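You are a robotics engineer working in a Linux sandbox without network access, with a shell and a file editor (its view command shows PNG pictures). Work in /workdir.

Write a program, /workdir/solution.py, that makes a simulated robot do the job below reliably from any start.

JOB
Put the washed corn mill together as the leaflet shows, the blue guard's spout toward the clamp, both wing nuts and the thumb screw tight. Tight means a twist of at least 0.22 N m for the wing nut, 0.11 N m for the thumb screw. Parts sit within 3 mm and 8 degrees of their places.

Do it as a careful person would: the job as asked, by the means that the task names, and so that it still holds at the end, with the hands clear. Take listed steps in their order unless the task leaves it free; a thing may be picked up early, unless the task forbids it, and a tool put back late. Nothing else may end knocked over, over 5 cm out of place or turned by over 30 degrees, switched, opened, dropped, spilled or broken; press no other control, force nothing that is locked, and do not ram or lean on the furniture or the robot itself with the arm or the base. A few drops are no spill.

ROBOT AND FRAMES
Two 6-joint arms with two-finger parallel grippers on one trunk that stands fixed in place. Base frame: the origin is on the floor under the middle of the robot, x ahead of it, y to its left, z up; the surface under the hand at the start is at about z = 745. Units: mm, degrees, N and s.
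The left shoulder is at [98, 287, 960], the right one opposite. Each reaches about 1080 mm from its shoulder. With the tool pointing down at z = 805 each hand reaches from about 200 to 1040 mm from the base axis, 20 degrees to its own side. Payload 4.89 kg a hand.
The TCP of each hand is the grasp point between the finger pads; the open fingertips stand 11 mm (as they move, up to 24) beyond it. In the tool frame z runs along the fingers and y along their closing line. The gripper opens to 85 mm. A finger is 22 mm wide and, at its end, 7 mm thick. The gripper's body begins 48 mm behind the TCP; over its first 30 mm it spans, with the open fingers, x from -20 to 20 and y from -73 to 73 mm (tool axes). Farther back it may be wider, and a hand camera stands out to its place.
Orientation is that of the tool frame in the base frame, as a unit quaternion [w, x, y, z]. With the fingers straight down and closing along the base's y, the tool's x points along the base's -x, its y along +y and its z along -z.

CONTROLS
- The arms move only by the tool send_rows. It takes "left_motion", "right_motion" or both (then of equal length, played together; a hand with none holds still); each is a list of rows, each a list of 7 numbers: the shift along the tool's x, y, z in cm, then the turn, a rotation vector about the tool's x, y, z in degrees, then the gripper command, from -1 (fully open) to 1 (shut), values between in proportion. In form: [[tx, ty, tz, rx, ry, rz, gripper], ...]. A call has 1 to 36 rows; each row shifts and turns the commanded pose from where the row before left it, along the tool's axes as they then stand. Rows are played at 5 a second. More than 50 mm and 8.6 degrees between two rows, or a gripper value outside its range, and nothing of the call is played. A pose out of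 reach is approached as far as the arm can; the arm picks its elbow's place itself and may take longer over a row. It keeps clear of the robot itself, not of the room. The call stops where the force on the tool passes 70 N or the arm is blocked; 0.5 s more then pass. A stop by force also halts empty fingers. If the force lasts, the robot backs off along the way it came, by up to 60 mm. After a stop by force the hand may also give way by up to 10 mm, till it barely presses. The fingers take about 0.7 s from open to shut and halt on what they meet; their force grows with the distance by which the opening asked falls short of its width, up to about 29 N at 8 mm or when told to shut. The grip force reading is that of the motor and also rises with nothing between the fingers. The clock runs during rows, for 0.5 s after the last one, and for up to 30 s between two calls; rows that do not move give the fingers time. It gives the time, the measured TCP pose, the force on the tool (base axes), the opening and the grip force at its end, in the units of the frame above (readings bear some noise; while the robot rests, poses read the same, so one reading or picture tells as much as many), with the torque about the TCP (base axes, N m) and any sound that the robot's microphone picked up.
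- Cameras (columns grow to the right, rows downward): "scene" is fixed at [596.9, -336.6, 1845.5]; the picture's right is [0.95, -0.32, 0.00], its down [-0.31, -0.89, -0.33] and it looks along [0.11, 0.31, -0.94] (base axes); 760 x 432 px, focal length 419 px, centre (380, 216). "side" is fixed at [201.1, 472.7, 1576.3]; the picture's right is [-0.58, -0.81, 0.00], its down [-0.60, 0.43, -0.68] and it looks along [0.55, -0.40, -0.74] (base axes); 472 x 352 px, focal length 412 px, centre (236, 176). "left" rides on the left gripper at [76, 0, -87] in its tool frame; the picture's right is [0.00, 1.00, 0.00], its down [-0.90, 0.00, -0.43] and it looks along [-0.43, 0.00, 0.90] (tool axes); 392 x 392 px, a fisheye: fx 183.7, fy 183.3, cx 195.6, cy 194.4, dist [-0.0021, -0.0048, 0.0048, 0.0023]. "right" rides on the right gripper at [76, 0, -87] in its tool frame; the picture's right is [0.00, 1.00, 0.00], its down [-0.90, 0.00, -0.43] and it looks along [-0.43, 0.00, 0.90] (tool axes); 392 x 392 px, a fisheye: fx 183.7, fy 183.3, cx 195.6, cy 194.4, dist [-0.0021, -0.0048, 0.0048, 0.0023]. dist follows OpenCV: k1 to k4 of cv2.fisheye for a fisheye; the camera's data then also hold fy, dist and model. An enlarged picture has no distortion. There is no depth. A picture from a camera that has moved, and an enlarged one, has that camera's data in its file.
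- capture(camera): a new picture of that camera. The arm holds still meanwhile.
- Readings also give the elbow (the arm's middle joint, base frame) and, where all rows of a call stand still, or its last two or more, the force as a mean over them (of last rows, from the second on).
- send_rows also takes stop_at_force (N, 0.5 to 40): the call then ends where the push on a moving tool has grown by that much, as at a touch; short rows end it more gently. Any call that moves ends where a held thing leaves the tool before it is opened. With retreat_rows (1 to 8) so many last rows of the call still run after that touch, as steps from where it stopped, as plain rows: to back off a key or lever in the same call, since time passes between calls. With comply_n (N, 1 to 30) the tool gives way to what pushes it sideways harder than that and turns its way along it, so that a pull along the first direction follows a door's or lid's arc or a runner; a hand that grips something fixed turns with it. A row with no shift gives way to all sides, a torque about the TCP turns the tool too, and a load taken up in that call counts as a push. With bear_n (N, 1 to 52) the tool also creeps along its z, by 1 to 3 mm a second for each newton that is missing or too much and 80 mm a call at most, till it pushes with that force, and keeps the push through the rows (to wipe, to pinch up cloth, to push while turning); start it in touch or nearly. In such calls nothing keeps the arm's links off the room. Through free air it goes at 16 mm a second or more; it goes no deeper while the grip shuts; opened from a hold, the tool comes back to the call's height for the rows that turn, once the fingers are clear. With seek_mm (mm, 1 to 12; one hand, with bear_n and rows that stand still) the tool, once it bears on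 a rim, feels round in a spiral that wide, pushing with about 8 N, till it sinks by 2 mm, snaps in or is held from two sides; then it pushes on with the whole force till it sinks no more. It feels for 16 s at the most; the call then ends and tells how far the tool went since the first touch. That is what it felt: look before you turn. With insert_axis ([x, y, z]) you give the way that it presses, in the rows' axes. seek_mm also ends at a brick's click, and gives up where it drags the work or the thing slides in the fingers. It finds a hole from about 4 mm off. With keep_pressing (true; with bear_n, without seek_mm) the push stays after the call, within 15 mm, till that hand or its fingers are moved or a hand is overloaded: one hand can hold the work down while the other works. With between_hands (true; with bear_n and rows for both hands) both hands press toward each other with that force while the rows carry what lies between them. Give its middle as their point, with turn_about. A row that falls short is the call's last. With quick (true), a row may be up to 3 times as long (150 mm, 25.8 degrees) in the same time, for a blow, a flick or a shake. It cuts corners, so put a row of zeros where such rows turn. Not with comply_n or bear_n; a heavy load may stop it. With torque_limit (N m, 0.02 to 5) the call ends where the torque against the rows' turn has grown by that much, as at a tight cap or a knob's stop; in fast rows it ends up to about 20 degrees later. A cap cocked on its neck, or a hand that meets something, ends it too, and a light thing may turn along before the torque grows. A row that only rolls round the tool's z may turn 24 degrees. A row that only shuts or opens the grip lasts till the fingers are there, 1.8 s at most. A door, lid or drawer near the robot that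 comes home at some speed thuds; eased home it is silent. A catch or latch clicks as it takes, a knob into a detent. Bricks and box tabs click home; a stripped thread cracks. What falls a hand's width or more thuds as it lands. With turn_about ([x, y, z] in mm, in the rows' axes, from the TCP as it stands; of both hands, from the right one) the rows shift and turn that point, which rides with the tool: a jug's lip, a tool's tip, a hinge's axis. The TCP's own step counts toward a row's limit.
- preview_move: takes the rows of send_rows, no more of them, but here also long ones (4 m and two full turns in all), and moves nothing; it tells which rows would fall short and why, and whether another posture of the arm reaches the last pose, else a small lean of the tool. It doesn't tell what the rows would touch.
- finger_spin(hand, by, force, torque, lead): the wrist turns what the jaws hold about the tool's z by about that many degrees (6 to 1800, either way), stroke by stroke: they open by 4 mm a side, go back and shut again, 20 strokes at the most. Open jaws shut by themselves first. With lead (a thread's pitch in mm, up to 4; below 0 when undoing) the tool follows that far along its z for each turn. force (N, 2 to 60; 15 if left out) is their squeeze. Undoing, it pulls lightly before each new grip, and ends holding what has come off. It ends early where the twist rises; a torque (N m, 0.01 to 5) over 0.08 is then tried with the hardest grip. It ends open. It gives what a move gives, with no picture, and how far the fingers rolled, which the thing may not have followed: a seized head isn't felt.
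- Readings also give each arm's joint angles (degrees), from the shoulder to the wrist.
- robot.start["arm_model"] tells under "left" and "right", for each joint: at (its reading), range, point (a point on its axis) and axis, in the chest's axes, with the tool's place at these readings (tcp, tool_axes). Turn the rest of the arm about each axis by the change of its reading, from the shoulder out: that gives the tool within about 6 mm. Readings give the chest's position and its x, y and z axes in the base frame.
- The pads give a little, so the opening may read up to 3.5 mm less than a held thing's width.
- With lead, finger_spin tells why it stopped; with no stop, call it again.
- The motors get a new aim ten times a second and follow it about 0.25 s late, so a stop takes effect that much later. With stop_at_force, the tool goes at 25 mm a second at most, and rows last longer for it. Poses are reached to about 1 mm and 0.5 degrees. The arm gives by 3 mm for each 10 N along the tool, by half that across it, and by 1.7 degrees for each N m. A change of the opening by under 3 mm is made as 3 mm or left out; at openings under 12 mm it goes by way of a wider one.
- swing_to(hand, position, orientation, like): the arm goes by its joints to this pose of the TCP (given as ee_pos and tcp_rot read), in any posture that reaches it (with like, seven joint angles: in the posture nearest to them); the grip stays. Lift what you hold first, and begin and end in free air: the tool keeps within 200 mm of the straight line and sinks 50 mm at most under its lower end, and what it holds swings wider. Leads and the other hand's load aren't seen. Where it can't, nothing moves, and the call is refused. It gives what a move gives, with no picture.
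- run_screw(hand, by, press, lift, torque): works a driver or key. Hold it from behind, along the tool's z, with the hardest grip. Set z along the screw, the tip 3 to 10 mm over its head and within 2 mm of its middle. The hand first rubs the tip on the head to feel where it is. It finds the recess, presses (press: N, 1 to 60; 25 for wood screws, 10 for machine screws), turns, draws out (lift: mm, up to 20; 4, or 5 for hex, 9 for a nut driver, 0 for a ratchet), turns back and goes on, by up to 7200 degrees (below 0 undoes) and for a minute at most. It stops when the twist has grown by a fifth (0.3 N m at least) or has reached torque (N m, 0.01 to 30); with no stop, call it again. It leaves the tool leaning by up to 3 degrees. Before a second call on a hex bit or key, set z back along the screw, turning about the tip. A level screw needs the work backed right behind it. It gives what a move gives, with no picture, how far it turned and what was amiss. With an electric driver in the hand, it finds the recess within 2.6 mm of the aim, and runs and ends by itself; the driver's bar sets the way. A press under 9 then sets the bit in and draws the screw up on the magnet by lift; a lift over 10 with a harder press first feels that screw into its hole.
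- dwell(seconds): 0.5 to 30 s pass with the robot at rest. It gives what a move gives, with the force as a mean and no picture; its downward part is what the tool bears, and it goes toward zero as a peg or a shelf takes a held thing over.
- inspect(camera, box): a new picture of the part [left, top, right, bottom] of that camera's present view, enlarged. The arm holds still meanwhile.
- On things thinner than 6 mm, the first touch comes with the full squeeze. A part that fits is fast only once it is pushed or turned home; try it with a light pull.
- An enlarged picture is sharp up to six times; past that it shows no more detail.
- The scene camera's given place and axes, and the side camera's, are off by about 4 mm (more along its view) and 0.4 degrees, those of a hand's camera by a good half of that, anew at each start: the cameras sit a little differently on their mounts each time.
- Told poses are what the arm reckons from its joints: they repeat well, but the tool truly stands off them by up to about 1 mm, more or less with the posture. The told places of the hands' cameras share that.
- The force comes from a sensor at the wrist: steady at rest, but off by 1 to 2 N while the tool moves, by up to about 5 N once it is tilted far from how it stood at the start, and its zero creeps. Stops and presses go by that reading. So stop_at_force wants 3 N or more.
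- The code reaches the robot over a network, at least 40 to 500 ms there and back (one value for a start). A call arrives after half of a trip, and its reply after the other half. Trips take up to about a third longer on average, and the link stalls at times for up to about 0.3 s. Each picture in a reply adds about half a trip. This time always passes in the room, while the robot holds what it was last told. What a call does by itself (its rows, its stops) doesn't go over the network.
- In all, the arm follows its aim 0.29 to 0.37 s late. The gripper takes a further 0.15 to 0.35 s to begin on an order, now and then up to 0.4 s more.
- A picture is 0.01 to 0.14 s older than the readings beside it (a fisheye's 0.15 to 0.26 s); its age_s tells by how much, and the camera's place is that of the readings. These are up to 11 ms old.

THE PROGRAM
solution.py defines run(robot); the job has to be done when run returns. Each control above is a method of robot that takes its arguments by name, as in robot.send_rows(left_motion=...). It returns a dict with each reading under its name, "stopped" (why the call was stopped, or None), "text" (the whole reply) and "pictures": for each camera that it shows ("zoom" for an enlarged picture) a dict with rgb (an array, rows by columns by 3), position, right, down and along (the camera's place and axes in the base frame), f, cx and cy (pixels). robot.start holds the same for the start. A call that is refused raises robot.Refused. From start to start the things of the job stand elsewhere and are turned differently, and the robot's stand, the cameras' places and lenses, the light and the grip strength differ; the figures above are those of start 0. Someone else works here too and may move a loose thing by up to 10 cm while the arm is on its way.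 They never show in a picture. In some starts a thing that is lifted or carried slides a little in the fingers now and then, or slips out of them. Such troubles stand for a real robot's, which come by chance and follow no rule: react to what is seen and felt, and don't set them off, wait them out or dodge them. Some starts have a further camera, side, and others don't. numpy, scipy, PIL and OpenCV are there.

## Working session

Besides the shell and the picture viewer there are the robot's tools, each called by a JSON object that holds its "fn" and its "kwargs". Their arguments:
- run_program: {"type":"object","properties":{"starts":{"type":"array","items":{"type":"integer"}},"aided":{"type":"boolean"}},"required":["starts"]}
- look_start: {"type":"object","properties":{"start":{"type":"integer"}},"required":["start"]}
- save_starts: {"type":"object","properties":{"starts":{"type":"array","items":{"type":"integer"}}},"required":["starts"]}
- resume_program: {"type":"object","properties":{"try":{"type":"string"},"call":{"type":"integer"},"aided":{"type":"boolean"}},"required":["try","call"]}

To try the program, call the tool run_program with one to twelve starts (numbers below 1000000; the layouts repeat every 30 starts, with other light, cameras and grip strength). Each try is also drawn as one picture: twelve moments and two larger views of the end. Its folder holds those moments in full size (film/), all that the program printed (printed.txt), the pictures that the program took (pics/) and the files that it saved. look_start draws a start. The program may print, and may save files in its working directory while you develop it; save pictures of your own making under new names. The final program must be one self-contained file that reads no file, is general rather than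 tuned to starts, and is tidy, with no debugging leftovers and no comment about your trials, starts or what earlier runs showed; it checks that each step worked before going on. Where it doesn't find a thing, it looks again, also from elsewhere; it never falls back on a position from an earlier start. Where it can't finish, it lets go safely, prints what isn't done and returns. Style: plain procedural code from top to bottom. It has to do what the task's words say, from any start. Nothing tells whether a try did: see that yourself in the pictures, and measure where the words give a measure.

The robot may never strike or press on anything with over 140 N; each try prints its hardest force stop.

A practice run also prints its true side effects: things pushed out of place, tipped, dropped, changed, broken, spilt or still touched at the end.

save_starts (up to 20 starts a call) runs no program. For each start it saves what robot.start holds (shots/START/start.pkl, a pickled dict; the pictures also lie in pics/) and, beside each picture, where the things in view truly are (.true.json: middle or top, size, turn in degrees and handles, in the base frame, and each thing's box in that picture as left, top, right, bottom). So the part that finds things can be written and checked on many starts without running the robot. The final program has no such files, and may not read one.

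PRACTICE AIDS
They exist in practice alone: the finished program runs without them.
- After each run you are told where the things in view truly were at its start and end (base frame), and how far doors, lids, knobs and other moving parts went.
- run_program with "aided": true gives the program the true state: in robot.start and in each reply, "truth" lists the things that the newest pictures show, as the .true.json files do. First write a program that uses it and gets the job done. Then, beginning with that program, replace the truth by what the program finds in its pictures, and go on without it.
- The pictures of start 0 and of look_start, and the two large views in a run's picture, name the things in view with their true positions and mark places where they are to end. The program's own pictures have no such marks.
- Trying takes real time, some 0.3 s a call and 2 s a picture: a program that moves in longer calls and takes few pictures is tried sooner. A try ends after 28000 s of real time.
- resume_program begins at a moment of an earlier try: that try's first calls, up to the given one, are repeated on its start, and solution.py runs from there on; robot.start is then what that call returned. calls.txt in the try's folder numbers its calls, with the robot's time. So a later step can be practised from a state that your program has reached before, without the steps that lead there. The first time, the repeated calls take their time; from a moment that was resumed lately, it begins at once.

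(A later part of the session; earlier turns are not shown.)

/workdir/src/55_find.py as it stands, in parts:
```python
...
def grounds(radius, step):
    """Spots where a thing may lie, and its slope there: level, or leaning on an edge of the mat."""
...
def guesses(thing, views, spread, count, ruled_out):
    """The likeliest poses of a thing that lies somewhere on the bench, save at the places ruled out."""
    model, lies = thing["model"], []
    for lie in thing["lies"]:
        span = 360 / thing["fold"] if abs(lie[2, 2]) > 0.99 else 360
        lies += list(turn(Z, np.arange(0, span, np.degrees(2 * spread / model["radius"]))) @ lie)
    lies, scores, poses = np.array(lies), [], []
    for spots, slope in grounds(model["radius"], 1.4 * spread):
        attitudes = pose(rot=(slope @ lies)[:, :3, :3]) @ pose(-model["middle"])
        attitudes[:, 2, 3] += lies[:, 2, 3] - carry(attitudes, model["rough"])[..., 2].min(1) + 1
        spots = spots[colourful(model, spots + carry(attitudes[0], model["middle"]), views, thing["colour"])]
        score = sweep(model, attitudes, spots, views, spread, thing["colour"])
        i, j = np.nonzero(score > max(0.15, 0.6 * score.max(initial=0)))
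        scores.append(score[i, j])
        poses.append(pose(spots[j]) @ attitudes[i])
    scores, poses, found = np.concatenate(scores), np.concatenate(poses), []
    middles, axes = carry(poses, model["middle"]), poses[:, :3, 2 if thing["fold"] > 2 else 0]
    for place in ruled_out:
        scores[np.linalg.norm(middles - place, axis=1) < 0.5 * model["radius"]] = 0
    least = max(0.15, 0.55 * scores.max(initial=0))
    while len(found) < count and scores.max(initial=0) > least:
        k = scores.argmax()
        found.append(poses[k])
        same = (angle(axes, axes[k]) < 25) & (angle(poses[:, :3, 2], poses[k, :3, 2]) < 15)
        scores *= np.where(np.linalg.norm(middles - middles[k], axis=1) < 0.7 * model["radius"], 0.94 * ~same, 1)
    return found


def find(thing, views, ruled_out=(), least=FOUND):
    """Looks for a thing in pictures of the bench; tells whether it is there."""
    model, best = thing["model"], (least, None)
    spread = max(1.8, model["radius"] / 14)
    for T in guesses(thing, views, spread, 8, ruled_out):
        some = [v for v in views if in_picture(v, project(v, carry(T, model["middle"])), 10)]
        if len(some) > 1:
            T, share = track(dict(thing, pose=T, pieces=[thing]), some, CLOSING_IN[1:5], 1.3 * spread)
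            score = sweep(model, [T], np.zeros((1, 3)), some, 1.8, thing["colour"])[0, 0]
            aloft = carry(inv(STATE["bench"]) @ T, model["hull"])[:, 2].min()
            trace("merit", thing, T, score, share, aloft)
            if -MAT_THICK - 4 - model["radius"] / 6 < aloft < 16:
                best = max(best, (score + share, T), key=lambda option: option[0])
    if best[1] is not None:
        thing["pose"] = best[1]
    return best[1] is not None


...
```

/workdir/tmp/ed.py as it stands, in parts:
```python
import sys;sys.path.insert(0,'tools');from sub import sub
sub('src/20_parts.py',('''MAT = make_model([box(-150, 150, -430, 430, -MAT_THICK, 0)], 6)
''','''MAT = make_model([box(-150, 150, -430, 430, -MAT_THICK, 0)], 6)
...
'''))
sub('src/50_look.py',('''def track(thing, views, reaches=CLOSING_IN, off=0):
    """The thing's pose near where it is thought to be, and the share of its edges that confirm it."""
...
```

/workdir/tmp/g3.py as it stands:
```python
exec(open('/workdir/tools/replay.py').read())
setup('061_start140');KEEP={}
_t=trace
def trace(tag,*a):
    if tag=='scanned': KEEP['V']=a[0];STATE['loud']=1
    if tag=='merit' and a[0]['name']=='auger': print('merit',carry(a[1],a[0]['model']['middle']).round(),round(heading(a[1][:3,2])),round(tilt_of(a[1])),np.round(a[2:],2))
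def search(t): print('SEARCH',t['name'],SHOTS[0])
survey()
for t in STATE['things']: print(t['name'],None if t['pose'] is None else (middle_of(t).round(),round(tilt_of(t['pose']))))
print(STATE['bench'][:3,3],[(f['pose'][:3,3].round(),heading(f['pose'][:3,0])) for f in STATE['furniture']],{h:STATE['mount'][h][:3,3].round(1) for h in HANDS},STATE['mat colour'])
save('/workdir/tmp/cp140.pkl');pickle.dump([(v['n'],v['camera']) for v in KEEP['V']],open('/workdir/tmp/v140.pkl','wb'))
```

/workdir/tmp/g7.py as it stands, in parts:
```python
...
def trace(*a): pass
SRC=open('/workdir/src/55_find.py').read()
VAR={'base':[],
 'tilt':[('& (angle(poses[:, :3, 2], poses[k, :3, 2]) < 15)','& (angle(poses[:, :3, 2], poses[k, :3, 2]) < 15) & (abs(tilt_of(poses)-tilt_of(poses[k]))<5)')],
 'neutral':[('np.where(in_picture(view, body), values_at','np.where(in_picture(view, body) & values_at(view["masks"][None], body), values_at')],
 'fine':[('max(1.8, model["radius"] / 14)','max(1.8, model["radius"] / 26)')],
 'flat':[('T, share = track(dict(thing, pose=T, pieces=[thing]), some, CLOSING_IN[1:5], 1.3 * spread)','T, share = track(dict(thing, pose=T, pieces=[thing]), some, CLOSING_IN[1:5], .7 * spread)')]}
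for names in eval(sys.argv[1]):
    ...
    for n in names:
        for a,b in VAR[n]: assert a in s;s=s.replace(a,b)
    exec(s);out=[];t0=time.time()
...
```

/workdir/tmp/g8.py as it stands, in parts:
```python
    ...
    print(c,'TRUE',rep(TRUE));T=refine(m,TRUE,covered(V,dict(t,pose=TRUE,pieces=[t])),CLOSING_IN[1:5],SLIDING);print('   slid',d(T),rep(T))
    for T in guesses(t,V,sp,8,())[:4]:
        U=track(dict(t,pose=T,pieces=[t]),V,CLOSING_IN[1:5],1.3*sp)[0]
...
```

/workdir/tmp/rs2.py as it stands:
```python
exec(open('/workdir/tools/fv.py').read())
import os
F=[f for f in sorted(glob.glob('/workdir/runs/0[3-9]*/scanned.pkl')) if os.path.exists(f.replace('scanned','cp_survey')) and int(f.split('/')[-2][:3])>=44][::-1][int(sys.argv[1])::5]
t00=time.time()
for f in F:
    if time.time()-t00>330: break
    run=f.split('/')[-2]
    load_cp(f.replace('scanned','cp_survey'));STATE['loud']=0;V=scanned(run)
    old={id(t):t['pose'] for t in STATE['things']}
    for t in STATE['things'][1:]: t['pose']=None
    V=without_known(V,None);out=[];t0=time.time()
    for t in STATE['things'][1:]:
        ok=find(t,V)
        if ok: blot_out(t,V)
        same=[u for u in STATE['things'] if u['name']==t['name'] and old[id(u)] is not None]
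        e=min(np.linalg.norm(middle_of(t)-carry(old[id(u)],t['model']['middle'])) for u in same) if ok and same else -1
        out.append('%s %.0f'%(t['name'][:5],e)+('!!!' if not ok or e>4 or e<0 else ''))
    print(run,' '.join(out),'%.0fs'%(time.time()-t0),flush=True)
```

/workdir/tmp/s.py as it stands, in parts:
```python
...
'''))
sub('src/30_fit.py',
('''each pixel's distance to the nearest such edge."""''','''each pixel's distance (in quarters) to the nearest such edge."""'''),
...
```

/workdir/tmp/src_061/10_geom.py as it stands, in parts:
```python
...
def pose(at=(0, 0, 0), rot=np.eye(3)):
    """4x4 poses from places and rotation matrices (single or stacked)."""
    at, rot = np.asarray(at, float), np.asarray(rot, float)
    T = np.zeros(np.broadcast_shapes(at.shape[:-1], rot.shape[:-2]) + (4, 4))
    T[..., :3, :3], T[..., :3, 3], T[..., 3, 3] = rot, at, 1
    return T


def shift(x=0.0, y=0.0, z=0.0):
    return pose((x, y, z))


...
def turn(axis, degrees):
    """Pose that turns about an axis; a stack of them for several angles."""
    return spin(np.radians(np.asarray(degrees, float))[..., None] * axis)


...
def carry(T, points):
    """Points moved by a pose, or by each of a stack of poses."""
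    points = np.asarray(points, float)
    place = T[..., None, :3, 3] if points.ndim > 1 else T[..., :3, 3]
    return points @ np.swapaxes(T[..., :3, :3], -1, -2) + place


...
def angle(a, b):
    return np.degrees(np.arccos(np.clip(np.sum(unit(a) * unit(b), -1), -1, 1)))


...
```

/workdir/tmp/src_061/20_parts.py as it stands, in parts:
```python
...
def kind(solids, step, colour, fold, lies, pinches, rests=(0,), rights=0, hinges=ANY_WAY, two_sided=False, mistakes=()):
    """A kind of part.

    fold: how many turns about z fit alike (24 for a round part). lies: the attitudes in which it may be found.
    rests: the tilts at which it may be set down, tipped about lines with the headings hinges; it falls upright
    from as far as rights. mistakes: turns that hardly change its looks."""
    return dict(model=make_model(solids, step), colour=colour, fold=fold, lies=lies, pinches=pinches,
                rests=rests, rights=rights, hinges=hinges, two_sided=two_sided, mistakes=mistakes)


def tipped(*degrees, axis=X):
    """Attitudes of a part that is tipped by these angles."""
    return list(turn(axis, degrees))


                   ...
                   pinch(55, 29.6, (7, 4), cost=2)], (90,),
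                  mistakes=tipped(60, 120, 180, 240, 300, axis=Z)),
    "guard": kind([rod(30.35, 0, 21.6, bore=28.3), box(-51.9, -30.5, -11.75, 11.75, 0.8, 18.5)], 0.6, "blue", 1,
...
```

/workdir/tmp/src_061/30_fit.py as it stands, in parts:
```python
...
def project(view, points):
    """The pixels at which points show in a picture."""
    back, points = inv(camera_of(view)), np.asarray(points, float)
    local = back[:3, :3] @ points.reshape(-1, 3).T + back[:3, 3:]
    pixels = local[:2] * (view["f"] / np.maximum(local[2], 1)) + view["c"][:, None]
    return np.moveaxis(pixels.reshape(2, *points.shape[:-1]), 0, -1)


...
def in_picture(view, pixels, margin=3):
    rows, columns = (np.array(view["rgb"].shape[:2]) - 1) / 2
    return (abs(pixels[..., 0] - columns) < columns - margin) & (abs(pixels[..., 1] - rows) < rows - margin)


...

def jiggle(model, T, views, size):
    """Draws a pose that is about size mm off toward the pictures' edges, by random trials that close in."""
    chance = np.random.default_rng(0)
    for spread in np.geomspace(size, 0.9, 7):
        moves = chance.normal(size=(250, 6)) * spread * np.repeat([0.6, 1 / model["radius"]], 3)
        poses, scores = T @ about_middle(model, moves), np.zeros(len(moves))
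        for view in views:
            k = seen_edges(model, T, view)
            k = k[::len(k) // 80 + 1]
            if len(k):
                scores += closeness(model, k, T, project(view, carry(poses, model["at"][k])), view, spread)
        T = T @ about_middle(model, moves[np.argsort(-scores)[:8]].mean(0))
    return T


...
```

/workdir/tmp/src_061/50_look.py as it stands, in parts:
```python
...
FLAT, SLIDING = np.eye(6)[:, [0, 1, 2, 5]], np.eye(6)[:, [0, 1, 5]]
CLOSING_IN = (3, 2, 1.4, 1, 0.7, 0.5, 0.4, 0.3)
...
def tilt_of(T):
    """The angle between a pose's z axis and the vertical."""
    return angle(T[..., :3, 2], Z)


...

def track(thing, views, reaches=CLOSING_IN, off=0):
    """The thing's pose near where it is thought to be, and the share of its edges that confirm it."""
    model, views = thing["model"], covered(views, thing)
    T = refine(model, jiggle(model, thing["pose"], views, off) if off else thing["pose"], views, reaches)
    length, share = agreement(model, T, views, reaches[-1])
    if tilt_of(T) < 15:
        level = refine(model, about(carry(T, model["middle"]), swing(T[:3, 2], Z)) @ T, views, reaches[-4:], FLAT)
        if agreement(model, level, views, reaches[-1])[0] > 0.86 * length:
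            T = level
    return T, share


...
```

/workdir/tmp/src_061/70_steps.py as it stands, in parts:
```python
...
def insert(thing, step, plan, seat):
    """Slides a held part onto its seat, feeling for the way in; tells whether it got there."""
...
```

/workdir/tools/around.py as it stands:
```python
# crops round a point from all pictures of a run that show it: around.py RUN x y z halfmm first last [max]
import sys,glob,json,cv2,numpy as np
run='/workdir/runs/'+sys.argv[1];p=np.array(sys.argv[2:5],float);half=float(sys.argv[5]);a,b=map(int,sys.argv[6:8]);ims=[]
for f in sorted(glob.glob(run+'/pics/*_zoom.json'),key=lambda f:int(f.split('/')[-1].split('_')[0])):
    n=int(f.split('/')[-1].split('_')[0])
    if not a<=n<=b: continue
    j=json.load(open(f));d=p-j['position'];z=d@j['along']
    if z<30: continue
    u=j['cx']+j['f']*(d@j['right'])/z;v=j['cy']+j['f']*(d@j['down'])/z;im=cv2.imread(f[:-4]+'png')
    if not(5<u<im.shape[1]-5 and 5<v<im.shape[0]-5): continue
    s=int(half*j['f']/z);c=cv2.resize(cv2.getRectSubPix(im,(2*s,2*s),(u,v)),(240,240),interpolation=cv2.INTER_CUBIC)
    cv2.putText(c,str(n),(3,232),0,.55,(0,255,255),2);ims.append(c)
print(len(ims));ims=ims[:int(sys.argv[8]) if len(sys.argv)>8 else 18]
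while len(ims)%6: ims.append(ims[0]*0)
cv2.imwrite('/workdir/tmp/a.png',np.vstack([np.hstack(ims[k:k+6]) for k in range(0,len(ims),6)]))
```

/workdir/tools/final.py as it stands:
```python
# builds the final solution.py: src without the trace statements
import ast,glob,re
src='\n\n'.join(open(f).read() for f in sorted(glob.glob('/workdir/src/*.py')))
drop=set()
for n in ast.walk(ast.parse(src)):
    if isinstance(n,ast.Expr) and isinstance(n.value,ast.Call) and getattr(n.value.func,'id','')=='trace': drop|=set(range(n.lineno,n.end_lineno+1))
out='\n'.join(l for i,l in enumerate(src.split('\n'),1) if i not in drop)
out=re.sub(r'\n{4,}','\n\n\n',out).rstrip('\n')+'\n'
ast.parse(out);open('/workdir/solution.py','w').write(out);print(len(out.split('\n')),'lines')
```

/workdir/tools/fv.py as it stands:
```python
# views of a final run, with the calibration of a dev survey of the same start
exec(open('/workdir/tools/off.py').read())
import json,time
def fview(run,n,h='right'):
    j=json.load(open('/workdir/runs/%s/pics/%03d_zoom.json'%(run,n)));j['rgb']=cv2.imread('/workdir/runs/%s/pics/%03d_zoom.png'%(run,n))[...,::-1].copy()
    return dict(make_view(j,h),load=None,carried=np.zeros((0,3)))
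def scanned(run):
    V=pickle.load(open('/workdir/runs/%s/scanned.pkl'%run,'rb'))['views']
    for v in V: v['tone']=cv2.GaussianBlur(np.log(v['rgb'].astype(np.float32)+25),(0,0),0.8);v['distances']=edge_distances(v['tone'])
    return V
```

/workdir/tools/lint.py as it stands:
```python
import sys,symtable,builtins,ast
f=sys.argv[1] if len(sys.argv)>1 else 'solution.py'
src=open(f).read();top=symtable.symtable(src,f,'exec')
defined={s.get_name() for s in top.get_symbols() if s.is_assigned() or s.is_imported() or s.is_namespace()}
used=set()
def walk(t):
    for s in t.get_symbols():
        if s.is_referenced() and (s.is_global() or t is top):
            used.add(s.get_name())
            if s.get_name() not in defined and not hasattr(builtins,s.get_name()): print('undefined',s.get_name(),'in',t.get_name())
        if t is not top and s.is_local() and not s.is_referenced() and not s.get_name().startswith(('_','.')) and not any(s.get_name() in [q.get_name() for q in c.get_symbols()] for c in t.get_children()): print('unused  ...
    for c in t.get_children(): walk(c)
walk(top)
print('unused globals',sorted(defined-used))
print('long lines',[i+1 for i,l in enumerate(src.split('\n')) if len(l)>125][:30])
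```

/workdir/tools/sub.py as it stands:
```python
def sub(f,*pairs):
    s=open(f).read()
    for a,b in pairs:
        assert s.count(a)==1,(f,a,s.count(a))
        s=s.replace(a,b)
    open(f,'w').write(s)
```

```bash
cd /workdir && ./py - <<'EOF'
import sys;sys.path.insert(0,'tools')
from sub import sub
sub('src/30_fit.py',
('''def jiggle(model, T, views, size):
    """Draws a pose that is about size mm off toward the pictures' edges, by random trials that close in."""
    chance = np.random.default_rng(0)
''','''def jiggle(model, T, views, size, free):
    """Draws a pose that is about size mm off toward the pictures' edges, by random trials that close in."""
    chance, allowed = np.random.default_rng(0), free.T @ np.kron(np.eye(2), T[:3, :3])
'''),
('''        moves = chance.normal(size=(250, 6)) * spread * np.repeat([0.6, 1 / model["radius"]], 3)
''','''        moves = chance.normal(size=(250, 6)) @ allowed.T @ allowed * spread * np.repeat([0.6, 1 / model["radius"]], 3)
'''))
sub('src/50_look.py',
('def track(thing, views, reaches=CLOSING_IN, off=0):','def track(thing, views, reaches=CLOSING_IN, off=0, free=np.eye(6)):'),
('views, off) if off else thing["pose"], views, reaches)','views, off, free) if off else thing["pose"], views, reaches, free)'))
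sub('src/55_find.py',
('''        same = (angle(axes, axes[k]) < 25) & (angle(poses[:, :3, 2], poses[k, :3, 2]) < 15)
''','''        same = (angle(axes, axes[k]) < 25) & (angle(poses[:, :3, 2], poses[k, :3, 2]) < 15)
        same &= abs(tilt_of(poses) - tilt_of(poses[k])) < 5
'''),
('''    for T in guesses(thing, views, spread, 8, ruled_out):
        some = [v for v in views if in_picture(v, project(v, carry(T, model["middle"])), 10)]
        if len(some) > 1:
            T, share = track(dict(thing, pose=T, pieces=[thing]), some, CLOSING_IN[1:5], 1.3 * spread)
''','''    for guess in guesses(thing, views, spread, 8, ruled_out):
        some = [v for v in views if in_picture(v, project(v, carry(guess, model["middle"])), 10)]
        for free in (np.eye(6), SLIDING) if len(some) > 1 else ():
            T, share = track(dict(thing, pose=guess, pieces=[thing]), some, CLOSING_IN[1:5], 1.3 * spread, free)
'''),
('''                best = max(best, (score + share, T), key=lambda option: option[0])
''','''                best = max(best, (score + share, T), key=lambda option: option[0])
            if abs(tilt_of(T) - tilt_of(guess)) < 6:
                break  # else it may have strayed from how it rests, and is fitted again with that kept
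'''))
sub('src/20_parts.py',('mistakes=tipped(60, 120, 180, 240, 300, axis=Z)),','mistakes=[*tipped(60, 120, 180, 240, 300, axis=Z), shift(z=14.3), shift(z=-14.3)]),'),
('mistakes: turns that hardly','mistakes: moves that hardly'))
s=open('tmp/g7.py').read()
s=s.replace("""for a,b in VAR[n]""","""for a,b in VAR.get(n,[])""");open('tmp/g7.py','w').write(s)
EOF
grep -n "jiggle(" src/*.py; (./py tmp/g7.py "[('base',)]" > tmp/rs0.txt 2>&1 &); ./py tmp/g7.py "[('neutral',)]" ; sleep 4; cat tmp/rs0.txt
```

```text
src/30_fit.py:180:def jiggle(model, T, views, size, free):
src/50_look.py:146:    T = refine(model, jiggle(model, thing["pose"], views, off, free) if off else thing["pose"], views, reaches, free)
('neutral',) 9/59>0.22 8/68>0.23 5/62>0.23 3/76>0.52 5/83>0.52 4/76>0.31 10/84>0.46 10/83>0.35 53s
('base',) 9/59>0.22 8/68>0.23 10/73>0.29 3/76>0.52 5/83>0.52 4/76>0.31 10/84>0.46 10/83>0.35 49s
```

```bash
cd /workdir && sed -i 's/guesses(t,V,sp,8,())\[:4\]/guesses(t,V,sp,8,())[:6]/' tmp/g8.py && ./py tmp/g8.py "((327,329,B1),(400,402,B1))" | cut -c1-110; grep -n "def floor_under" -A6 src/*.py
```

```text
[0 0 0] h136 t89 r68
327 TRUE  coarse 0.54 (edges 0.70) fine 0.35 share 0.26
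   slid [ 1 -1  0] h137 t89 r68  coarse 0.56 (edges 0.73) fine 0.40 share 0.35
   G [-14  11  -1] h146 t77 r52  coarse 0.55 (edges 0.59) fine 0.33 share 0.20 -> [-7  4  3] h148 t68 r61  coa
   G [-21  18  -6] h139 t83 r174  coarse 0.47 (edges 0.52) fine 0.29 share 0.18 -> [-11   8   4] h142 t71 r165
   G [-27  25   0] h139 t90 r180  coarse 0.40 (edges 0.43) fine 0.21 share 0.16 -> [-20  15   6] h137 t83 r178
   G [-14  18  -5] h122 t82 r167  coarse 0.38 (edges 0.47) fine 0.20 share 0.10 -> [-8  7  1] h140 t80 r157  c
400 TRUE  coarse 0.60 (edges 0.86) fine 0.50 share 0.51
   slid [0 0 0] h135 t89 r68  coarse 0.62 (edges 0.87) fine 0.52 share 0.53
   G [-14  11  -2] h146 t77 r172  coarse 0.56 (edges 0.65) fine 0.36 share 0.15 -> [-3  2 -1] h146 t76 r-174  
   G [-115   -3    0] h98 t90 r60  coarse 0.00 (edges 0.00) fine 0.00 share 0.03 -> [-119   -6   -3] h97 t89 r
   G [-14  18  -6] h139 t83 r174  coarse 0.50 (edges 0.61) fine 0.33 share 0.16 -> [-8  7  2] h138 t83 r169  c
   G [-61  45   0] h147 t90 r180  coarse 0.17 (edges 0.29) fine 0.10 share 0.03 -> [-43  32  10] h142 t82 r-16
   G [-115   -3    0] h-74 t90 r-60  coarse 0.00 (edges 0.00) fine 0.00 share 0.03 -> [-117   -1   -6] h-65 t9
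src/40_arm.py:78:def floor_under(points):
src/40_arm.py-79-    """Height of the mat, or else of the table, under points."""
src/40_arm.py-80-    local = carry(inv(STATE["bench"]), points)
src/40_arm.py-81-    on_mat = np.all(np.abs(local[..., :2]) < MAT_HALF + 1, -1)
src/40_arm.py-82-    return STATE["bench"][2, 3] - MAT_THICK * ~on_mat
src/40_arm.py-83-
src/40_arm.py-84-
```

```bash
cd /workdir && ./py - <<'EOF'
import sys;sys.path.insert(0,'tools')
from sub import sub
sub('src/55_find.py',
('''    model, lies = thing["model"], []
    for lie in thing["lies"]:
        span = 360 / thing["fold"] if abs(lie[2, 2]) > 0.99 else 360
        lies += list(turn(Z, np.arange(0, span, np.degrees(2 * spread / model["radius"]))) @ lie)
    lies, scores, poses = np.array(lies), [], []
    for spots, slope in grounds(model["radius"], 1.4 * spread):
        attitudes = pose(rot=(slope @ lies)[:, :3, :3]) @ pose(-model["middle"])
        attitudes[:, 2, 3] += lies[:, 2, 3] - carry(attitudes, model["rough"])[..., 2].min(1) + 1
''','''    model, scores, poses = thing["model"], [], []
    for (spots, slope), lie in product(grounds(model["radius"], 1.4 * spread), thing["lies"]):
        span = 360 / thing["fold"] if abs(lie[2, 2]) > 0.99 else 360
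        headings = turn(Z, np.arange(0, span, np.degrees(2 * spread / model["radius"])))
        attitudes = pose(rot=(slope @ headings @ lie)[:, :3, :3]) @ pose(-model["middle"])
        attitudes[:, 2, 3] += lie[2, 3] - carry(attitudes, model["rough"])[..., 2].min(1) + 1
'''))
s=open('tmp/g7.py').read()
s=s.replace("VAR={'base':[],","VAR={'base':[],'notilt':[('        same &= abs(tilt_of(poses) - tilt_of(poses[k])) < 5\\n','')],'norest':[('< 6:','< 600:')],");open('tmp/g7.py','w').write(s)
EOF
(./py tmp/g7.py "[('base',),('norest',)]" > tmp/rs0.txt 2>&1 &); ./py tmp/g7.py "[('notilt','norest'),('notilt',)]" ; sleep 6; cat tmp/rs0.txt
```

```text
('notilt', 'norest') 14/68>0.22 6/86>0.52 8/90>0.48 7/89>0.35 3/88>0.52 5/89>0.52 2/87>0.52 2/87>0.47 50s
('notilt',) 14/68>0.22 6/86>0.52 8/90>0.48 7/89>0.35 3/88>0.52 5/89>0.52 2/87>0.52 2/87>0.47 53s
('base',) 3/93>0.52 2/88>0.52 8/90>0.48 7/89>0.35 3/88>0.52 5/89>0.52 2/87>0.52 1/89>0.48 57s
```

```bash
cd /workdir && sleep 3; cat tmp/rs0.txt
```

```text
('base',) 3/93>0.52 2/88>0.52 8/90>0.48 7/89>0.35 3/88>0.52 5/89>0.52 2/87>0.52 1/89>0.48 57s
('norest',) 3/93>0.52 2/88>0.52 8/90>0.48 7/89>0.35 3/88>0.52 5/89>0.52 2/87>0.52 1/89>0.48 53s
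```

```bash
cd /workdir && cp tmp/src_061/30_fit.py tmp/src_061/50_look.py src/ && ./py - <<'EOF'
import sys;sys.path.insert(0,'tools')
from sub import sub
sub('src/55_find.py',
('''    for guess in guesses(thing, views, spread, 8, ruled_out):
        some = [v for v in views if in_picture(v, project(v, carry(guess, model["middle"])), 10)]
        for free in (np.eye(6), SLIDING) if len(some) > 1 else ():
            T, share = track(dict(thing, pose=guess, pieces=[thing]), some, CLOSING_IN[1:5], 1.3 * spread, free)
''','''    for T in guesses(thing, views, spread, 8, ruled_out):
        some = [v for v in views if in_picture(v, project(v, carry(T, model["middle"])), 10)]
        if len(some) > 1:
            T, share = track(dict(thing, pose=T, pieces=[thing]), some, CLOSING_IN[1:5], 1.3 * spread)
'''),
('''            if abs(tilt_of(T) - tilt_of(guess)) < 6:
                break  # else it may have strayed from how it rests, and is fitted again with that kept
''',''))
EOF
diff -r tmp/src_061 src; sed -i 's/>330: break/>240: break/' tmp/rs2.py; (./py tmp/rs2.py 4 > tmp/rs0.txt 2>&1 &) ; ./py tmp/g3.py 2>&1 | head -32 | cut -c1-200; sed -i 's/>240: break/>120: break/' tmp/rs2.py; ./py tmp/rs2.py 3; cat tmp/rs0.txt
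```

```text
diff -r tmp/src_061/20_parts.py src/20_parts.py
71c71
<     from as far as rights. mistakes: turns that hardly change its looks."""
---
>     from as far as rights. mistakes: moves that hardly change its looks."""
91c91
<                   mistakes=tipped(60, 120, 180, 240, 300, axis=Z)),
---
>                   mistakes=[*tipped(60, 120, 180, 240, 300, axis=Z), shift(z=14.3), shift(z=-14.3)]),
diff -r tmp/src_061/55_find.py src/55_find.py
130,131c130,131
<     model, lies = thing["model"], []
<     for lie in thing["lies"]:
---
>     model, scores, poses = thing["model"], [], []
>     for (spots, slope), lie in product(grounds(model["radius"], 1.4 * spread), thing["lies"]):
133,137c133,135
<         lies += list(turn(Z, np.arange(0, span, np.degrees(2 * spread / model["radius"]))) @ lie)
<     lies, scores, poses = np.array(lies), [], []
<     for spots, slope in grounds(model["radius"], 1.4 * spread):
<         attitudes = pose(rot=(slope @ lies)[:, :3, :3]) @ pose(-model["middle"])
<         attitudes[:, 2, 3] += lies[:, 2, 3] - carry(attitudes, model["rough"])[..., 2].min(1) + 1
---
>         headings = turn(Z, np.arange(0, span, np.degrees(2 * spread / model["radius"])))
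>         attitudes = pose(rot=(slope @ headings @ lie)[:, :3, :3]) @ pose(-model["middle"])
>         attitudes[:, 2, 3] += lie[2, 3] - carry(attitudes, model["rough"])[..., 2].min(1) + 1
151a150
>         same &= abs(tilt_of(poses) - tilt_of(poses[k])) < 5
156c155
< def find(thing, views, ruled_out=()):
---
> def find(thing, views, ruled_out=(), least=FOUND):
158c157
<     model, best = thing["model"], (FOUND, None)
---
>     model, best = thing["model"], (least, None)
191,197c190,200
<     views = look_at(hand or nearer_hand(middle_of(thing)), thing, 2, facing)
<     T, share = recognise(thing, views)
<     trace("locate", thing, views, T, share)
<     if len(views) < 2 or share < needed or not right_colour(thing, T, views):
<         return False
<     thing["pose"] = grounded(thing, T, views)
<     return True
---
>     before, views = thing["pose"], look_at(hand or nearer_hand(middle_of(thing)), thing, 2, facing)
>     for afresh in (False, True):  # it may be in these pictures, but lie otherwise than was thought
>         if len(views) < 2 or afresh and not find(thing, without_known(views, thing)):
>             break
>         T, share = recognise(thing, views)
>         trace("locate", thing, views, T, share)
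>         if share >= needed and right_colour(thing, T, views):
>             thing["pose"] = grounded(thing, T, views)
>             return True
>     thing["pose"] = before
>     return False
201c204
<     """Looks for a thing round where it was last, then all over the bench, then once more from other sides."""
---
>     """Looks for a thing round where it was last, then all over the bench, then again from other sides."""
206c209,210
<     for skew, needed, places in ((0, 0.42, points[:1]), (0, 0.36, points), (120, SEEN, points)):
---
>     for skew, least, needed, places in ((0, FOUND, 0.42, points[:1]), (0, FOUND, 0.36, points),
>                                         (120, FOUND - 0.1, 0.36, points), (60, FOUND, SEEN, points)):
210c214
<             while len(ruled_out) < enough and find(thing, views, ruled_out):
---
>             while len(ruled_out) < enough and find(thing, views, ruled_out, least):
232a237,246
> def slide_mat(bench, views):
>     """The mat's pose, slid along its length till it covers its own colour: its short edges alone leave doubt."""
>     views, poses = [prepare(view) for view in views], bench @ pose(np.arange(-300, 301, 4)[:, None] * Y)
>     faces = [project(view, carry(poses, grid_of(-140, 141, -425, 426, 10))) for view in views]
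>     cover = np.mean([np.where(in_picture(view, face), values_at(view["masks"]["mat"], face), 0.7)
>                      for view, face in zip(views, faces)], (0, 2))
>     edges = sweep(MAT, [pose(rot=bench[:3, :3])], poses[:, :3, 3], views, 6)[0]
>     return refine(MAT, poses[np.argmax(edges * cover ** 3)], views, (4, 3, 3, 2), SLIDING)
> 
> 
252c266
<     bench = STATE["bench"] = fit_furniture(MAT, spots, np.arange(-24, 25, 1.5), views)
---
>     STATE["bench"] = fit_furniture(MAT, spots, np.arange(-24, 25, 1.5), views)
253a268
>     bench = STATE["bench"] = slide_mat(STATE["bench"], views)
merit [1022. -117.  763.] -45 98 [ 0.31  0.26 -6.1 ]
merit [1023. -116.  761.] -42 101 [ 0.35  0.22 -8.98]
merit [1003.  -98.  767.] 138 87 [ 0.34  0.28 -2.22]
merit [1025. -119.  762.] -43 99 [ 0.35  0.21 -7.33]
merit [997. -94. 770.] 138 73 [ 0.33  0.26 -9.16]
merit [1023. -116.  762.] -42 99 [ 0.32  0.24 -7.66]
merit [1000. -124.  816.] 169 17 [ 0.2   0.14 -2.45]
merit [835. 369. 757.] 93 92 [  0.08   0.18 -10.54]
SEARCH auger 127
body (array([873., -72., 825.]), 0)
hopper (array([ 781., -280.,  796.]), 90)
yoke (array([1019.,  307.,  777.]), 4)
auger None
guard (array([861., 166., 765.]), 0)
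hub burr (array([833., 260., 764.]), 0)
ring burr (array([833., 350., 759.]), 0)
thumb screw (array([ 950., -367.,  763.]), 104)
wing nut (array([911., 335., 764.]), 0)
wing nut (array([911., 250., 764.]), 0)
cup (array([740., -75., 759.]), 0)
sleeve (array([719., 365., 768.]), 0)
sleeve (array([833., 417., 753.]), 88)
thrust ring (array([ 930., -299.,  757.]), 0)
spring (array([ 813., -376.,  759.]), 24)
washer (array([754., 230., 767.]), 0)
washer (array([753., 170., 767.]), 0)
[865.13 -40.31 753.16] [(array([1049.,  -42.,  753.]), np.float64(0.9571160020158527)), (array([865., -40., 753.]), np.float64(0.28660123452292957)), (array([865., -40., 753.]), np.float64(0.286601234
056_start96 hoppe 0 yoke 0 auger 4 guard 0 hub b 0 ring  0 thumb 0 wing  0 wing  0 cup 0 sleev 0 sleev 0 thrus 0 sprin 0 washe 0 washe 0 164s
056_start124 hoppe 0 yoke 0 auger 4!!! guard 0 hub b 0 ring  0 thumb 0 wing  0 wing  0 cup 0 sleev 0 sleev 0 thrus 0 sprin 0 washe 0 washe 0 118s
051_start94 hoppe 0 yoke 0 auger 0 guard 0 hub b 0 ring  0 thumb 0 wing  0 wing  0 cup 0 sleev 0 sleev 0 thrus 0 sprin 0 washe 0 washe 0 104s
```

```bash
cd /workdir && pkill -f rs2.py; cat tmp/rs0.txt; ./py tools/final.py; ./py tools/lint.py | grep -v "unused local"; cp solution.py tmp/solution_062.py
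```

```text
056_start124 hoppe 0 yoke 0 auger 4!!! guard 0 hub b 0 ring  0 thumb 0 wing  0 wing  0 cup 0 sleev 0 sleev 0 thrus 0 sprin 0 washe 0 washe 0 118s
051_start94 hoppe 0 yoke 0 auger 0 guard 0 hub b 0 ring  0 thumb 0 wing  0 wing  0 cup 0 sleev 0 sleev 0 thrus 0 sprin 0 washe 0 washe 0 104s
050_start88 hoppe 0 yoke 0 auger 2 guard 1 hub b 0 ring  0 thumb 0 wing  0 wing  0 cup 0 sleev 0 sleev 0 thrus 0 sprin 0 washe 0 washe 0 127s
2120 lines
unused globals ['run']
long lines []
```

{"fn": "run_program", "kwargs": {"starts": [137,140,141,142,143,144]}}

```text
start 137: the program ran to its end; ended at 1546 s after 851 calls; force stops 0; side effects: none; picture: runs/062_start137/film.png
truly, at the start (base frame, mm): mill body middle [855.0, -204.0, 826.0], turned 110.0 degrees; auger middle [998.0, -458.0, 812.0], turned -60.0 degrees; ring burr middle [762.0, 184.0, 758.0], turned -124.0 degrees; hub burr middle [785.0, 110.0, 763.0], turned -90.0 degrees; meal guard middle [795.0, 15.0, 765.0], turned -180.0 degrees; thrust ring middle [784.0, -555.0, 757.0], turned -105.0 degrees; mill spring middle [871.0, -561.0, 761.0], turned -107.0 degrees; thrust cup middle [672.0, -249.0, 760.0], turned 138.0 degrees; mill yoke middle [999.0, 181.0, 760.0], turned -180.0 degrees; spacer sleeve middle [701.0, 222.0, 769.0], turned 169.0 degrees; fibre washer middle [705.0, 80.0, 766.0], turned -90.0 degrees; spacer sleeve middle [823.0, 227.0, 769.0], turned 115.0 degrees; fibre washer middle [705.0, 20.0, 766.0], turned -90.0 degrees; mill hopper middle [730.0, -429.0, 796.0], turned 90.0 degrees; wing nut middle [869.0, 235.0, 764.0], turned 127.0 degrees; wing nut middle [882.0, 32.0, 764.0], turned 150.0 degrees
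truly, at the end (base frame, mm): mill body middle [746.0, -164.0, 826.0], turned 134.0 degrees; auger middle [712.0, -130.0, 824.0], turned 102.0 degrees; ring burr middle [712.0, -130.0, 843.0], turned -166.0 degrees; hub burr middle [713.0, -130.0, 857.0], turned -79.0 degrees; meal guard middle [719.0, -137.0, 850.0], turned 134.0 degrees; thrust ring middle [713.0, -131.0, 870.0], turned -80.0 degrees; mill spring middle [713.0, -130.0, 880.0], turned -98.0 degrees; thrust cup middle [712.0, -130.0, 893.0], turned -171.0 degrees; mill yoke middle [712.0, -130.0, 894.0], turned -46.0 degrees; spacer sleeve middle [656.0, -185.0, 854.0], turned -158.0 degrees; fibre washer middle [656.0, -184.0, 881.0], turned -105.0 degrees; spacer sleeve middle [768.0, -75.0, 854.0], turned 68.0 degrees; fibre washer middle [768.0, -75.0, 881.0], turned -99.0 degrees; mill hopper middle [656.0, -71.0, 807.0], turned 5.0 degrees; wing nut middle [768.0, -75.0, 893.0], turned 128.0 degrees; wing nut middle [656.0, -184.0, 893.0], turned 113.0 degrees
Fitted: auger
Fitted: ring burr
Fitted: hub burr
Fitted: guard
Fitted: thrust ring
Fitted: spring
Fitted: cup
Fitted: sleeve
Fitted: sleeve
Fitted: yoke
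Fitted: washer
Fitted: washer
Fitted: wing nut
Fitted: wing nut
Fitted: thumb screw
Fitted: hopper

start 140: the program ran to its end; ended at 1520 s after 820 calls; force stops 0; side effects: none; picture: runs/062_start140/film.png
truly, at the start (base frame, mm): mill body middle [872.0, -72.0, 826.0], turned -91.0 degrees; auger middle [999.0, -97.0, 769.0], turned -135.0 degrees; ring burr middle [835.0, 350.0, 758.0], turned -90.0 degrees; hub burr middle [835.0, 260.0, 763.0], turned -90.0 degrees; meal guard middle [863.0, 166.0, 765.0], turned 106.0 degrees; thrust ring middle [929.0, -298.0, 757.0], turned 124.0 degrees; mill spring middle [812.0, -374.0, 761.0], turned 16.0 degrees; thrust cup middle [739.0, -74.0, 760.0], turned -58.0 degrees; mill yoke middle [1021.0, 307.0, 777.0], turned -16.0 degrees; spacer sleeve middle [721.0, 365.0, 769.0], turned 96.0 degrees; fibre washer middle [755.0, 230.0, 766.0], turned -90.0 degrees; spacer sleeve middle [835.0, 417.0, 753.0], turned 179.0 degrees; fibre washer middle [755.0, 170.0, 766.0], turned -90.0 degrees; mill hopper middle [780.0, -279.0, 796.0], turned 90.0 degrees; wing nut middle [913.0, 335.0, 764.0], turned -90.0 degrees; wing nut middle [913.0, 250.0, 764.0], turned -90.0 degrees
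truly, at the end (base frame, mm): mill body middle [794.0, -1.0, 826.0], turned 137.0 degrees; auger middle [758.0, 32.0, 824.0], turned 90.0 degrees; ring burr middle [759.0, 31.0, 843.0], turned -103.0 degrees; hub burr middle [759.0, 32.0, 857.0], turned -89.0 degrees; meal guard middle [766.0, 25.0, 850.0], turned 137.0 degrees; thrust ring middle [759.0, 32.0, 870.0], turned 136.0 degrees; mill spring middle [758.0, 30.0, 880.0], turned 85.0 degrees; thrust cup middle [759.0, 31.0, 893.0], turned -54.0 degrees; mill yoke middle [758.0, 30.0, 894.0], turned -43.0 degrees; spacer sleeve middle [705.0, -26.0, 854.0], turned 68.0 degrees; fibre washer middle [705.0, -26.0, 881.0], turned -114.0 degrees; spacer sleeve middle [811.0, 88.0, 854.0], turned 95.0 degrees; fibre washer middle [812.0, 89.0, 881.0], turned -70.0 degrees; mill hopper middle [699.0, 86.0, 807.0], turned -108.0 degrees; wing nut middle [705.0, -26.0, 893.0], turned 123.0 degrees; wing nut middle [811.0, 88.0, 893.0], turned -36.0 degrees
Fitted: auger
Fitted: ring burr
Fitted: hub burr
Fitted: guard
Fitted: thrust ring
Fitted: spring
Fitted: cup
Fitted: sleeve
Fitted: sleeve
Fitted: yoke
Fitted: washer
Fitted: washer
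Fitted: wing nut
Fitted: wing nut
Fitted: thumb screw
Fitted: hopper

start 141: the program ran to its end; ended at 1762 s after 826 calls; force stops 0; side effects: none; picture: runs/062_start141/film.png
truly, at the start (base frame, mm): mill body middle [733.0, -138.0, 826.0], turned -93.0 degrees; auger middle [963.0, -435.0, 769.0], turned 1.0 degrees; ring burr middle [792.0, 264.0, 758.0], turned 0.0 degrees; hub burr middle [656.0, 220.0, 761.0], turned -79.0 degrees; meal guard middle [795.0, 65.0, 765.0], turned 180.0 degrees; thrust ring middle [905.0, -463.0, 757.0], turned -90.0 degrees; mill spring middle [916.0, -548.0, 761.0], turned -80.0 degrees; thrust cup middle [891.0, -307.0, 760.0], turned 174.0 degrees; mill yoke middle [930.0, 170.0, 779.0], turned 0.0 degrees; spacer sleeve middle [918.0, 300.0, 760.0], turned -114.0 degrees; fibre washer middle [705.0, 130.0, 766.0], turned -90.0 degrees; spacer sleeve middle [889.0, 175.0, 769.0], turned 48.0 degrees; fibre washer middle [705.0, 70.0, 766.0], turned -90.0 degrees; mill hopper middle [730.0, -379.0, 796.0], turned 90.0 degrees; wing nut middle [864.0, 317.0, 752.0], turned 1.0 degrees; wing nut middle [1002.0, 133.0, 755.0], turned -56.0 degrees
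truly, at the end (base frame, mm): mill body middle [755.0, -145.0, 826.0], turned 151.0 degrees; auger middle [713.0, -121.0, 824.0], turned 97.0 degrees; ring burr middle [713.0, -122.0, 843.0], turned -30.0 degrees; hub burr middle [714.0, -121.0, 857.0], turned -80.0 degrees; meal guard middle [722.0, -127.0, 850.0], turned 150.0 degrees; thrust ring middle [714.0, -121.0, 870.0], turned -3.0 degrees; mill spring middle [714.0, -121.0, 880.0], turned 4.0 degrees; thrust cup middle [714.0, -121.0, 893.0], turned -126.0 degrees; mill yoke middle [713.0, -121.0, 894.0], turned -29.0 degrees; spacer sleeve middle [752.0, -54.0, 854.0], turned -143.0 degrees; fibre washer middle [675.0, -190.0, 881.0], turned -104.0 degrees; spacer sleeve middle [675.0, -190.0, 854.0], turned 19.0 degrees; mill hopper middle [643.0, -82.0, 807.0], turned 6.0 degrees; wing nut middle [675.0, -190.0, 893.0], turned -66.0 degrees; wing nut middle [751.0, -54.0, 893.0], turned -139.0 degrees; thumb screw middle [713.0, -121.0, 925.0], turned 96.0 degrees
Fitted: auger
Fitted: ring burr
Fitted: hub burr
Fitted: guard
Fitted: thrust ring
Fitted: spring
Fitted: cup
Fitted: sleeve
Fitted: sleeve
Fitted: yoke
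Fitted: washer
Fitted: washer
Fitted: wing nut
Fitted: wing nut
Fitted: thumb screw
Fitted: hopper

start 142: the program ran to its end; ended at 1456 s after 809 calls; force stops 0; side effects: none; picture: runs/062_start142/film.png
truly, at the start (base frame, mm): mill body middle [791.0, -91.0, 826.0], turned 55.0 degrees; auger middle [787.0, -266.0, 769.0], turned 170.0 degrees; ring burr middle [782.0, 298.0, 758.0], turned -89.0 degrees; hub burr middle [783.0, 208.0, 763.0], turned -89.0 degrees; meal guard middle [795.0, 113.0, 765.0], turned -179.0 degrees; thrust ring middle [765.0, -440.0, 757.0], turned -17.0 degrees; mill spring middle [790.0, -486.0, 761.0], turned -48.0 degrees; thrust cup middle [930.0, -337.0, 760.0], turned -133.0 degrees; mill yoke middle [951.0, 298.0, 779.0], turned 2.0 degrees; spacer sleeve middle [859.0, 268.0, 769.0], turned 136.0 degrees; fibre washer middle [704.0, 177.0, 766.0], turned -89.0 degrees; spacer sleeve middle [689.0, 331.0, 769.0], turned -13.0 degrees; fibre washer middle [704.0, 117.0, 766.0], turned -89.0 degrees; mill hopper middle [735.0, -332.0, 796.0], turned 91.0 degrees; wing nut middle [857.0, 333.0, 764.0], turned -59.0 degrees; wing nut middle [926.0, 95.0, 764.0], turned 9.0 degrees
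truly, at the end (base frame, mm): mill body middle [794.0, -68.0, 826.0], turned 135.0 degrees; auger middle [760.0, -34.0, 824.0], turned 178.0 degrees; ring burr middle [760.0, -33.0, 843.0], turned -105.0 degrees; hub burr middle [760.0, -33.0, 857.0], turned -92.0 degrees; meal guard middle [767.0, -40.0, 850.0], turned 135.0 degrees; thrust ring middle [760.0, -33.0, 870.0], turned 6.0 degrees; mill spring middle [760.0, -33.0, 880.0], turned -17.0 degrees; thrust cup middle [760.0, -33.0, 893.0], turned -34.0 degrees; mill yoke middle [761.0, -34.0, 894.0], turned -45.0 degrees; spacer sleeve middle [705.0, -88.0, 854.0], turned 126.0 degrees; fibre washer middle [705.0, -89.0, 881.0], turned -88.0 degrees; spacer sleeve middle [815.0, 22.0, 854.0], turned 3.0 degrees; fibre washer middle [815.0, 21.0, 881.0], turned -85.0 degrees; mill hopper middle [704.0, 25.0, 807.0], turned 1.0 degrees; wing nut middle [704.0, -88.0, 893.0], turned -54.0 degrees; wing nut middle [816.0, 21.0, 893.0], turned -38.0 degrees
Fitted: auger
Fitted: ring burr
Fitted: hub burr
Fitted: guard
Fitted: thrust ring
Fitted: spring
Fitted: cup
Fitted: sleeve
Fitted: sleeve
Fitted: yoke
Fitted: washer
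Fitted: washer
Fitted: wing nut
Fitted: wing nut
Fitted: thumb screw
Fitted: hopper

start 143: the program ran to its end; ended at 1791 s after 847 calls; force stops 0; side effects: none; picture: runs/062_start143/film.png
truly, at the start (base frame, mm): mill body middle [846.0, -26.0, 826.0], turned -49.0 degrees; auger middle [1058.0, -249.0, 760.0], turned 100.0 degrees; ring burr middle [847.0, 357.0, 758.0], turned -91.0 degrees; hub burr middle [845.0, 267.0, 763.0], turned -91.0 degrees; meal guard middle [888.0, 175.0, 765.0], turned -177.0 degrees; thrust ring middle [984.0, -398.0, 757.0], turned -71.0 degrees; mill spring middle [751.0, -346.0, 761.0], turned -68.0 degrees; thrust cup middle [895.0, -217.0, 760.0], turned 3.0 degrees; mill yoke middle [1025.0, 263.0, 777.0], turned 41.0 degrees; spacer sleeve middle [741.0, 385.0, 769.0], turned -54.0 degrees; fibre washer middle [764.0, 239.0, 766.0], turned -91.0 degrees; spacer sleeve middle [749.0, 323.0, 769.0], turned 168.0 degrees; fibre washer middle [763.0, 179.0, 766.0], turned -91.0 degrees; mill hopper middle [779.0, -271.0, 796.0], turned 89.0 degrees; wing nut middle [916.0, 392.0, 764.0], turned 32.0 degrees; wing nut middle [977.0, 140.0, 764.0], turned 152.0 degrees
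truly, at the end (base frame, mm): mill body middle [829.0, -25.0, 826.0], turned 164.0 degrees; auger middle [783.0, -12.0, 824.0], turned 14.0 degrees; ring burr middle [782.0, -11.0, 843.0], turned -136.0 degrees; hub burr middle [783.0, -12.0, 857.0], turned -74.0 degrees; meal guard middle [792.0, -14.0, 850.0], turned 164.0 degrees; thrust ring middle [783.0, -12.0, 870.0], turned -32.0 degrees; mill spring middle [784.0, -13.0, 880.0], turned -128.0 degrees; thrust cup middle [783.0, -13.0, 893.0], turned 22.0 degrees; mill yoke middle [783.0, -12.0, 894.0], turned -16.0 degrees; spacer sleeve middle [761.0, -87.0, 854.0], turned -94.0 degrees; fibre washer middle [805.0, 63.0, 881.0], turned -100.0 degrees; spacer sleeve middle [804.0, 63.0, 854.0], turned 161.0 degrees; fibre washer middle [761.0, -87.0, 881.0], turned -104.0 degrees; mill hopper middle [705.0, 10.0, 807.0], turned -91.0 degrees; wing nut middle [762.0, -87.0, 893.0], turned -52.0 degrees; wing nut middle [804.0, 63.0, 893.0], turned 143.0 degrees
Fitted: auger
Fitted: ring burr
Fitted: hub burr
Fitted: guard
Slipped out of the fingers: thrust ring
Fitted: thrust ring
Fitted: spring
Fitted: cup
Fitted: sleeve
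Fitted: sleeve
Fitted: yoke
Fitted: washer
Fitted: washer
Fitted: wing nut
Fitted: wing nut
Fitted: thumb screw
Fitted: hopper

start 144: the program ran to its end; ended at 1461 s after 786 calls; force stops 0; side effects: none; picture: runs/062_start144/film.png
truly, at the start (base frame, mm): mill body middle [776.0, -167.0, 826.0], turned 23.0 degrees; auger middle [1049.0, -167.0, 759.0], turned -177.0 degrees; ring burr middle [835.0, 250.0, 758.0], turned -90.0 degrees; hub burr middle [835.0, 160.0, 763.0], turned -90.0 degrees; meal guard middle [845.0, 65.0, 765.0], turned 180.0 degrees; thrust ring middle [802.0, -498.0, 757.0], turned 83.0 degrees; mill spring middle [852.0, -503.0, 761.0], turned -175.0 degrees; thrust cup middle [876.0, -321.0, 760.0], turned -78.0 degrees; mill yoke middle [1007.0, 243.0, 779.0], turned 168.0 degrees; spacer sleeve middle [939.0, 269.0, 769.0], turned -83.0 degrees; fibre washer middle [755.0, 130.0, 766.0], turned -90.0 degrees; spacer sleeve middle [906.0, 260.0, 769.0], turned 88.0 degrees; fibre washer middle [755.0, 70.0, 766.0], turned -90.0 degrees; mill hopper middle [780.0, -379.0, 796.0], turned 90.0 degrees; wing nut middle [732.0, 318.0, 752.0], turned 180.0 degrees; wing nut middle [923.0, 96.0, 764.0], turned 6.0 degrees
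truly, at the end (base frame, mm): mill body middle [780.0, -116.0, 826.0], turned 136.0 degrees; auger middle [746.0, -83.0, 824.0], turned -91.0 degrees; ring burr middle [745.0, -83.0, 843.0], turned -104.0 degrees; hub burr middle [745.0, -84.0, 857.0], turned -90.0 degrees; meal guard middle [752.0, -89.0, 850.0], turned 136.0 degrees; thrust ring middle [745.0, -84.0, 870.0], turned -135.0 degrees; mill spring middle [744.0, -84.0, 880.0], turned -146.0 degrees; thrust cup middle [745.0, -84.0, 893.0], turned -56.0 degrees; mill yoke middle [747.0, -83.0, 894.0], turned 136.0 degrees; spacer sleeve middle [692.0, -139.0, 854.0], turned -104.0 degrees; fibre washer middle [800.0, -27.0, 881.0], turned -93.0 degrees; spacer sleeve middle [800.0, -26.0, 854.0], turned 74.0 degrees; fibre washer middle [691.0, -138.0, 881.0], turned -109.0 degrees; mill hopper middle [687.0, -27.0, 807.0], turned -117.0 degrees; wing nut middle [692.0, -139.0, 893.0], turned 56.0 degrees; wing nut middle [800.0, -26.0, 893.0], turned -38.0 degrees
Fitted: auger
Fitted: ring burr
Fitted: hub burr
Fitted: guard
Fitted: thrust ring
Fitted: spring
Fitted: cup
Fitted: sleeve
Fitted: sleeve
Fitted: yoke
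Fitted: washer
Fitted: washer
Fitted: wing nut
Fitted: wing nut
Fitted: thumb screw
Fitted: hopper
```

```bash
cd /workdir; cat tools/ends.py | head -30; ./py tools/ends.py 062 14; cp tmp/a.png tmp/b.png; N=$(ls runs/062_start141/pics/*_zoom.json | tail -1 | sed 's/.*\///;s/_.*//'); echo $N; ./py tools/around.py 062_start141 751 -54 884 28 $((N-260)) $N 24
```

```text
# the last check pictures of the thumb screw and the last pictures of each final run
import sys,glob,re,cv2,numpy as np
rows=[]
for run in sorted(glob.glob('/workdir/runs/%s_*'%sys.argv[1])):
    calls=[l.split() for l in open(run+'/calls.txt') if re.match(r'\d+ ',l)]
    P=sorted(glob.glob(run+'/pics/*_zoom.png'),key=lambda f:int(f.split('/')[-1].split('_')[0]))
    ims=[cv2.resize(cv2.imread(f),(210,210),interpolation=cv2.INTER_AREA) for f in P[-int(sys.argv[2]):][:7]]
    cv2.putText(ims[0],run[-3:],(3,200),0,.6,(0,255,255),2);rows.append(np.hstack(ims))
cv2.imwrite('/workdir/tmp/a.png',np.vstack(rows))
888
10
```

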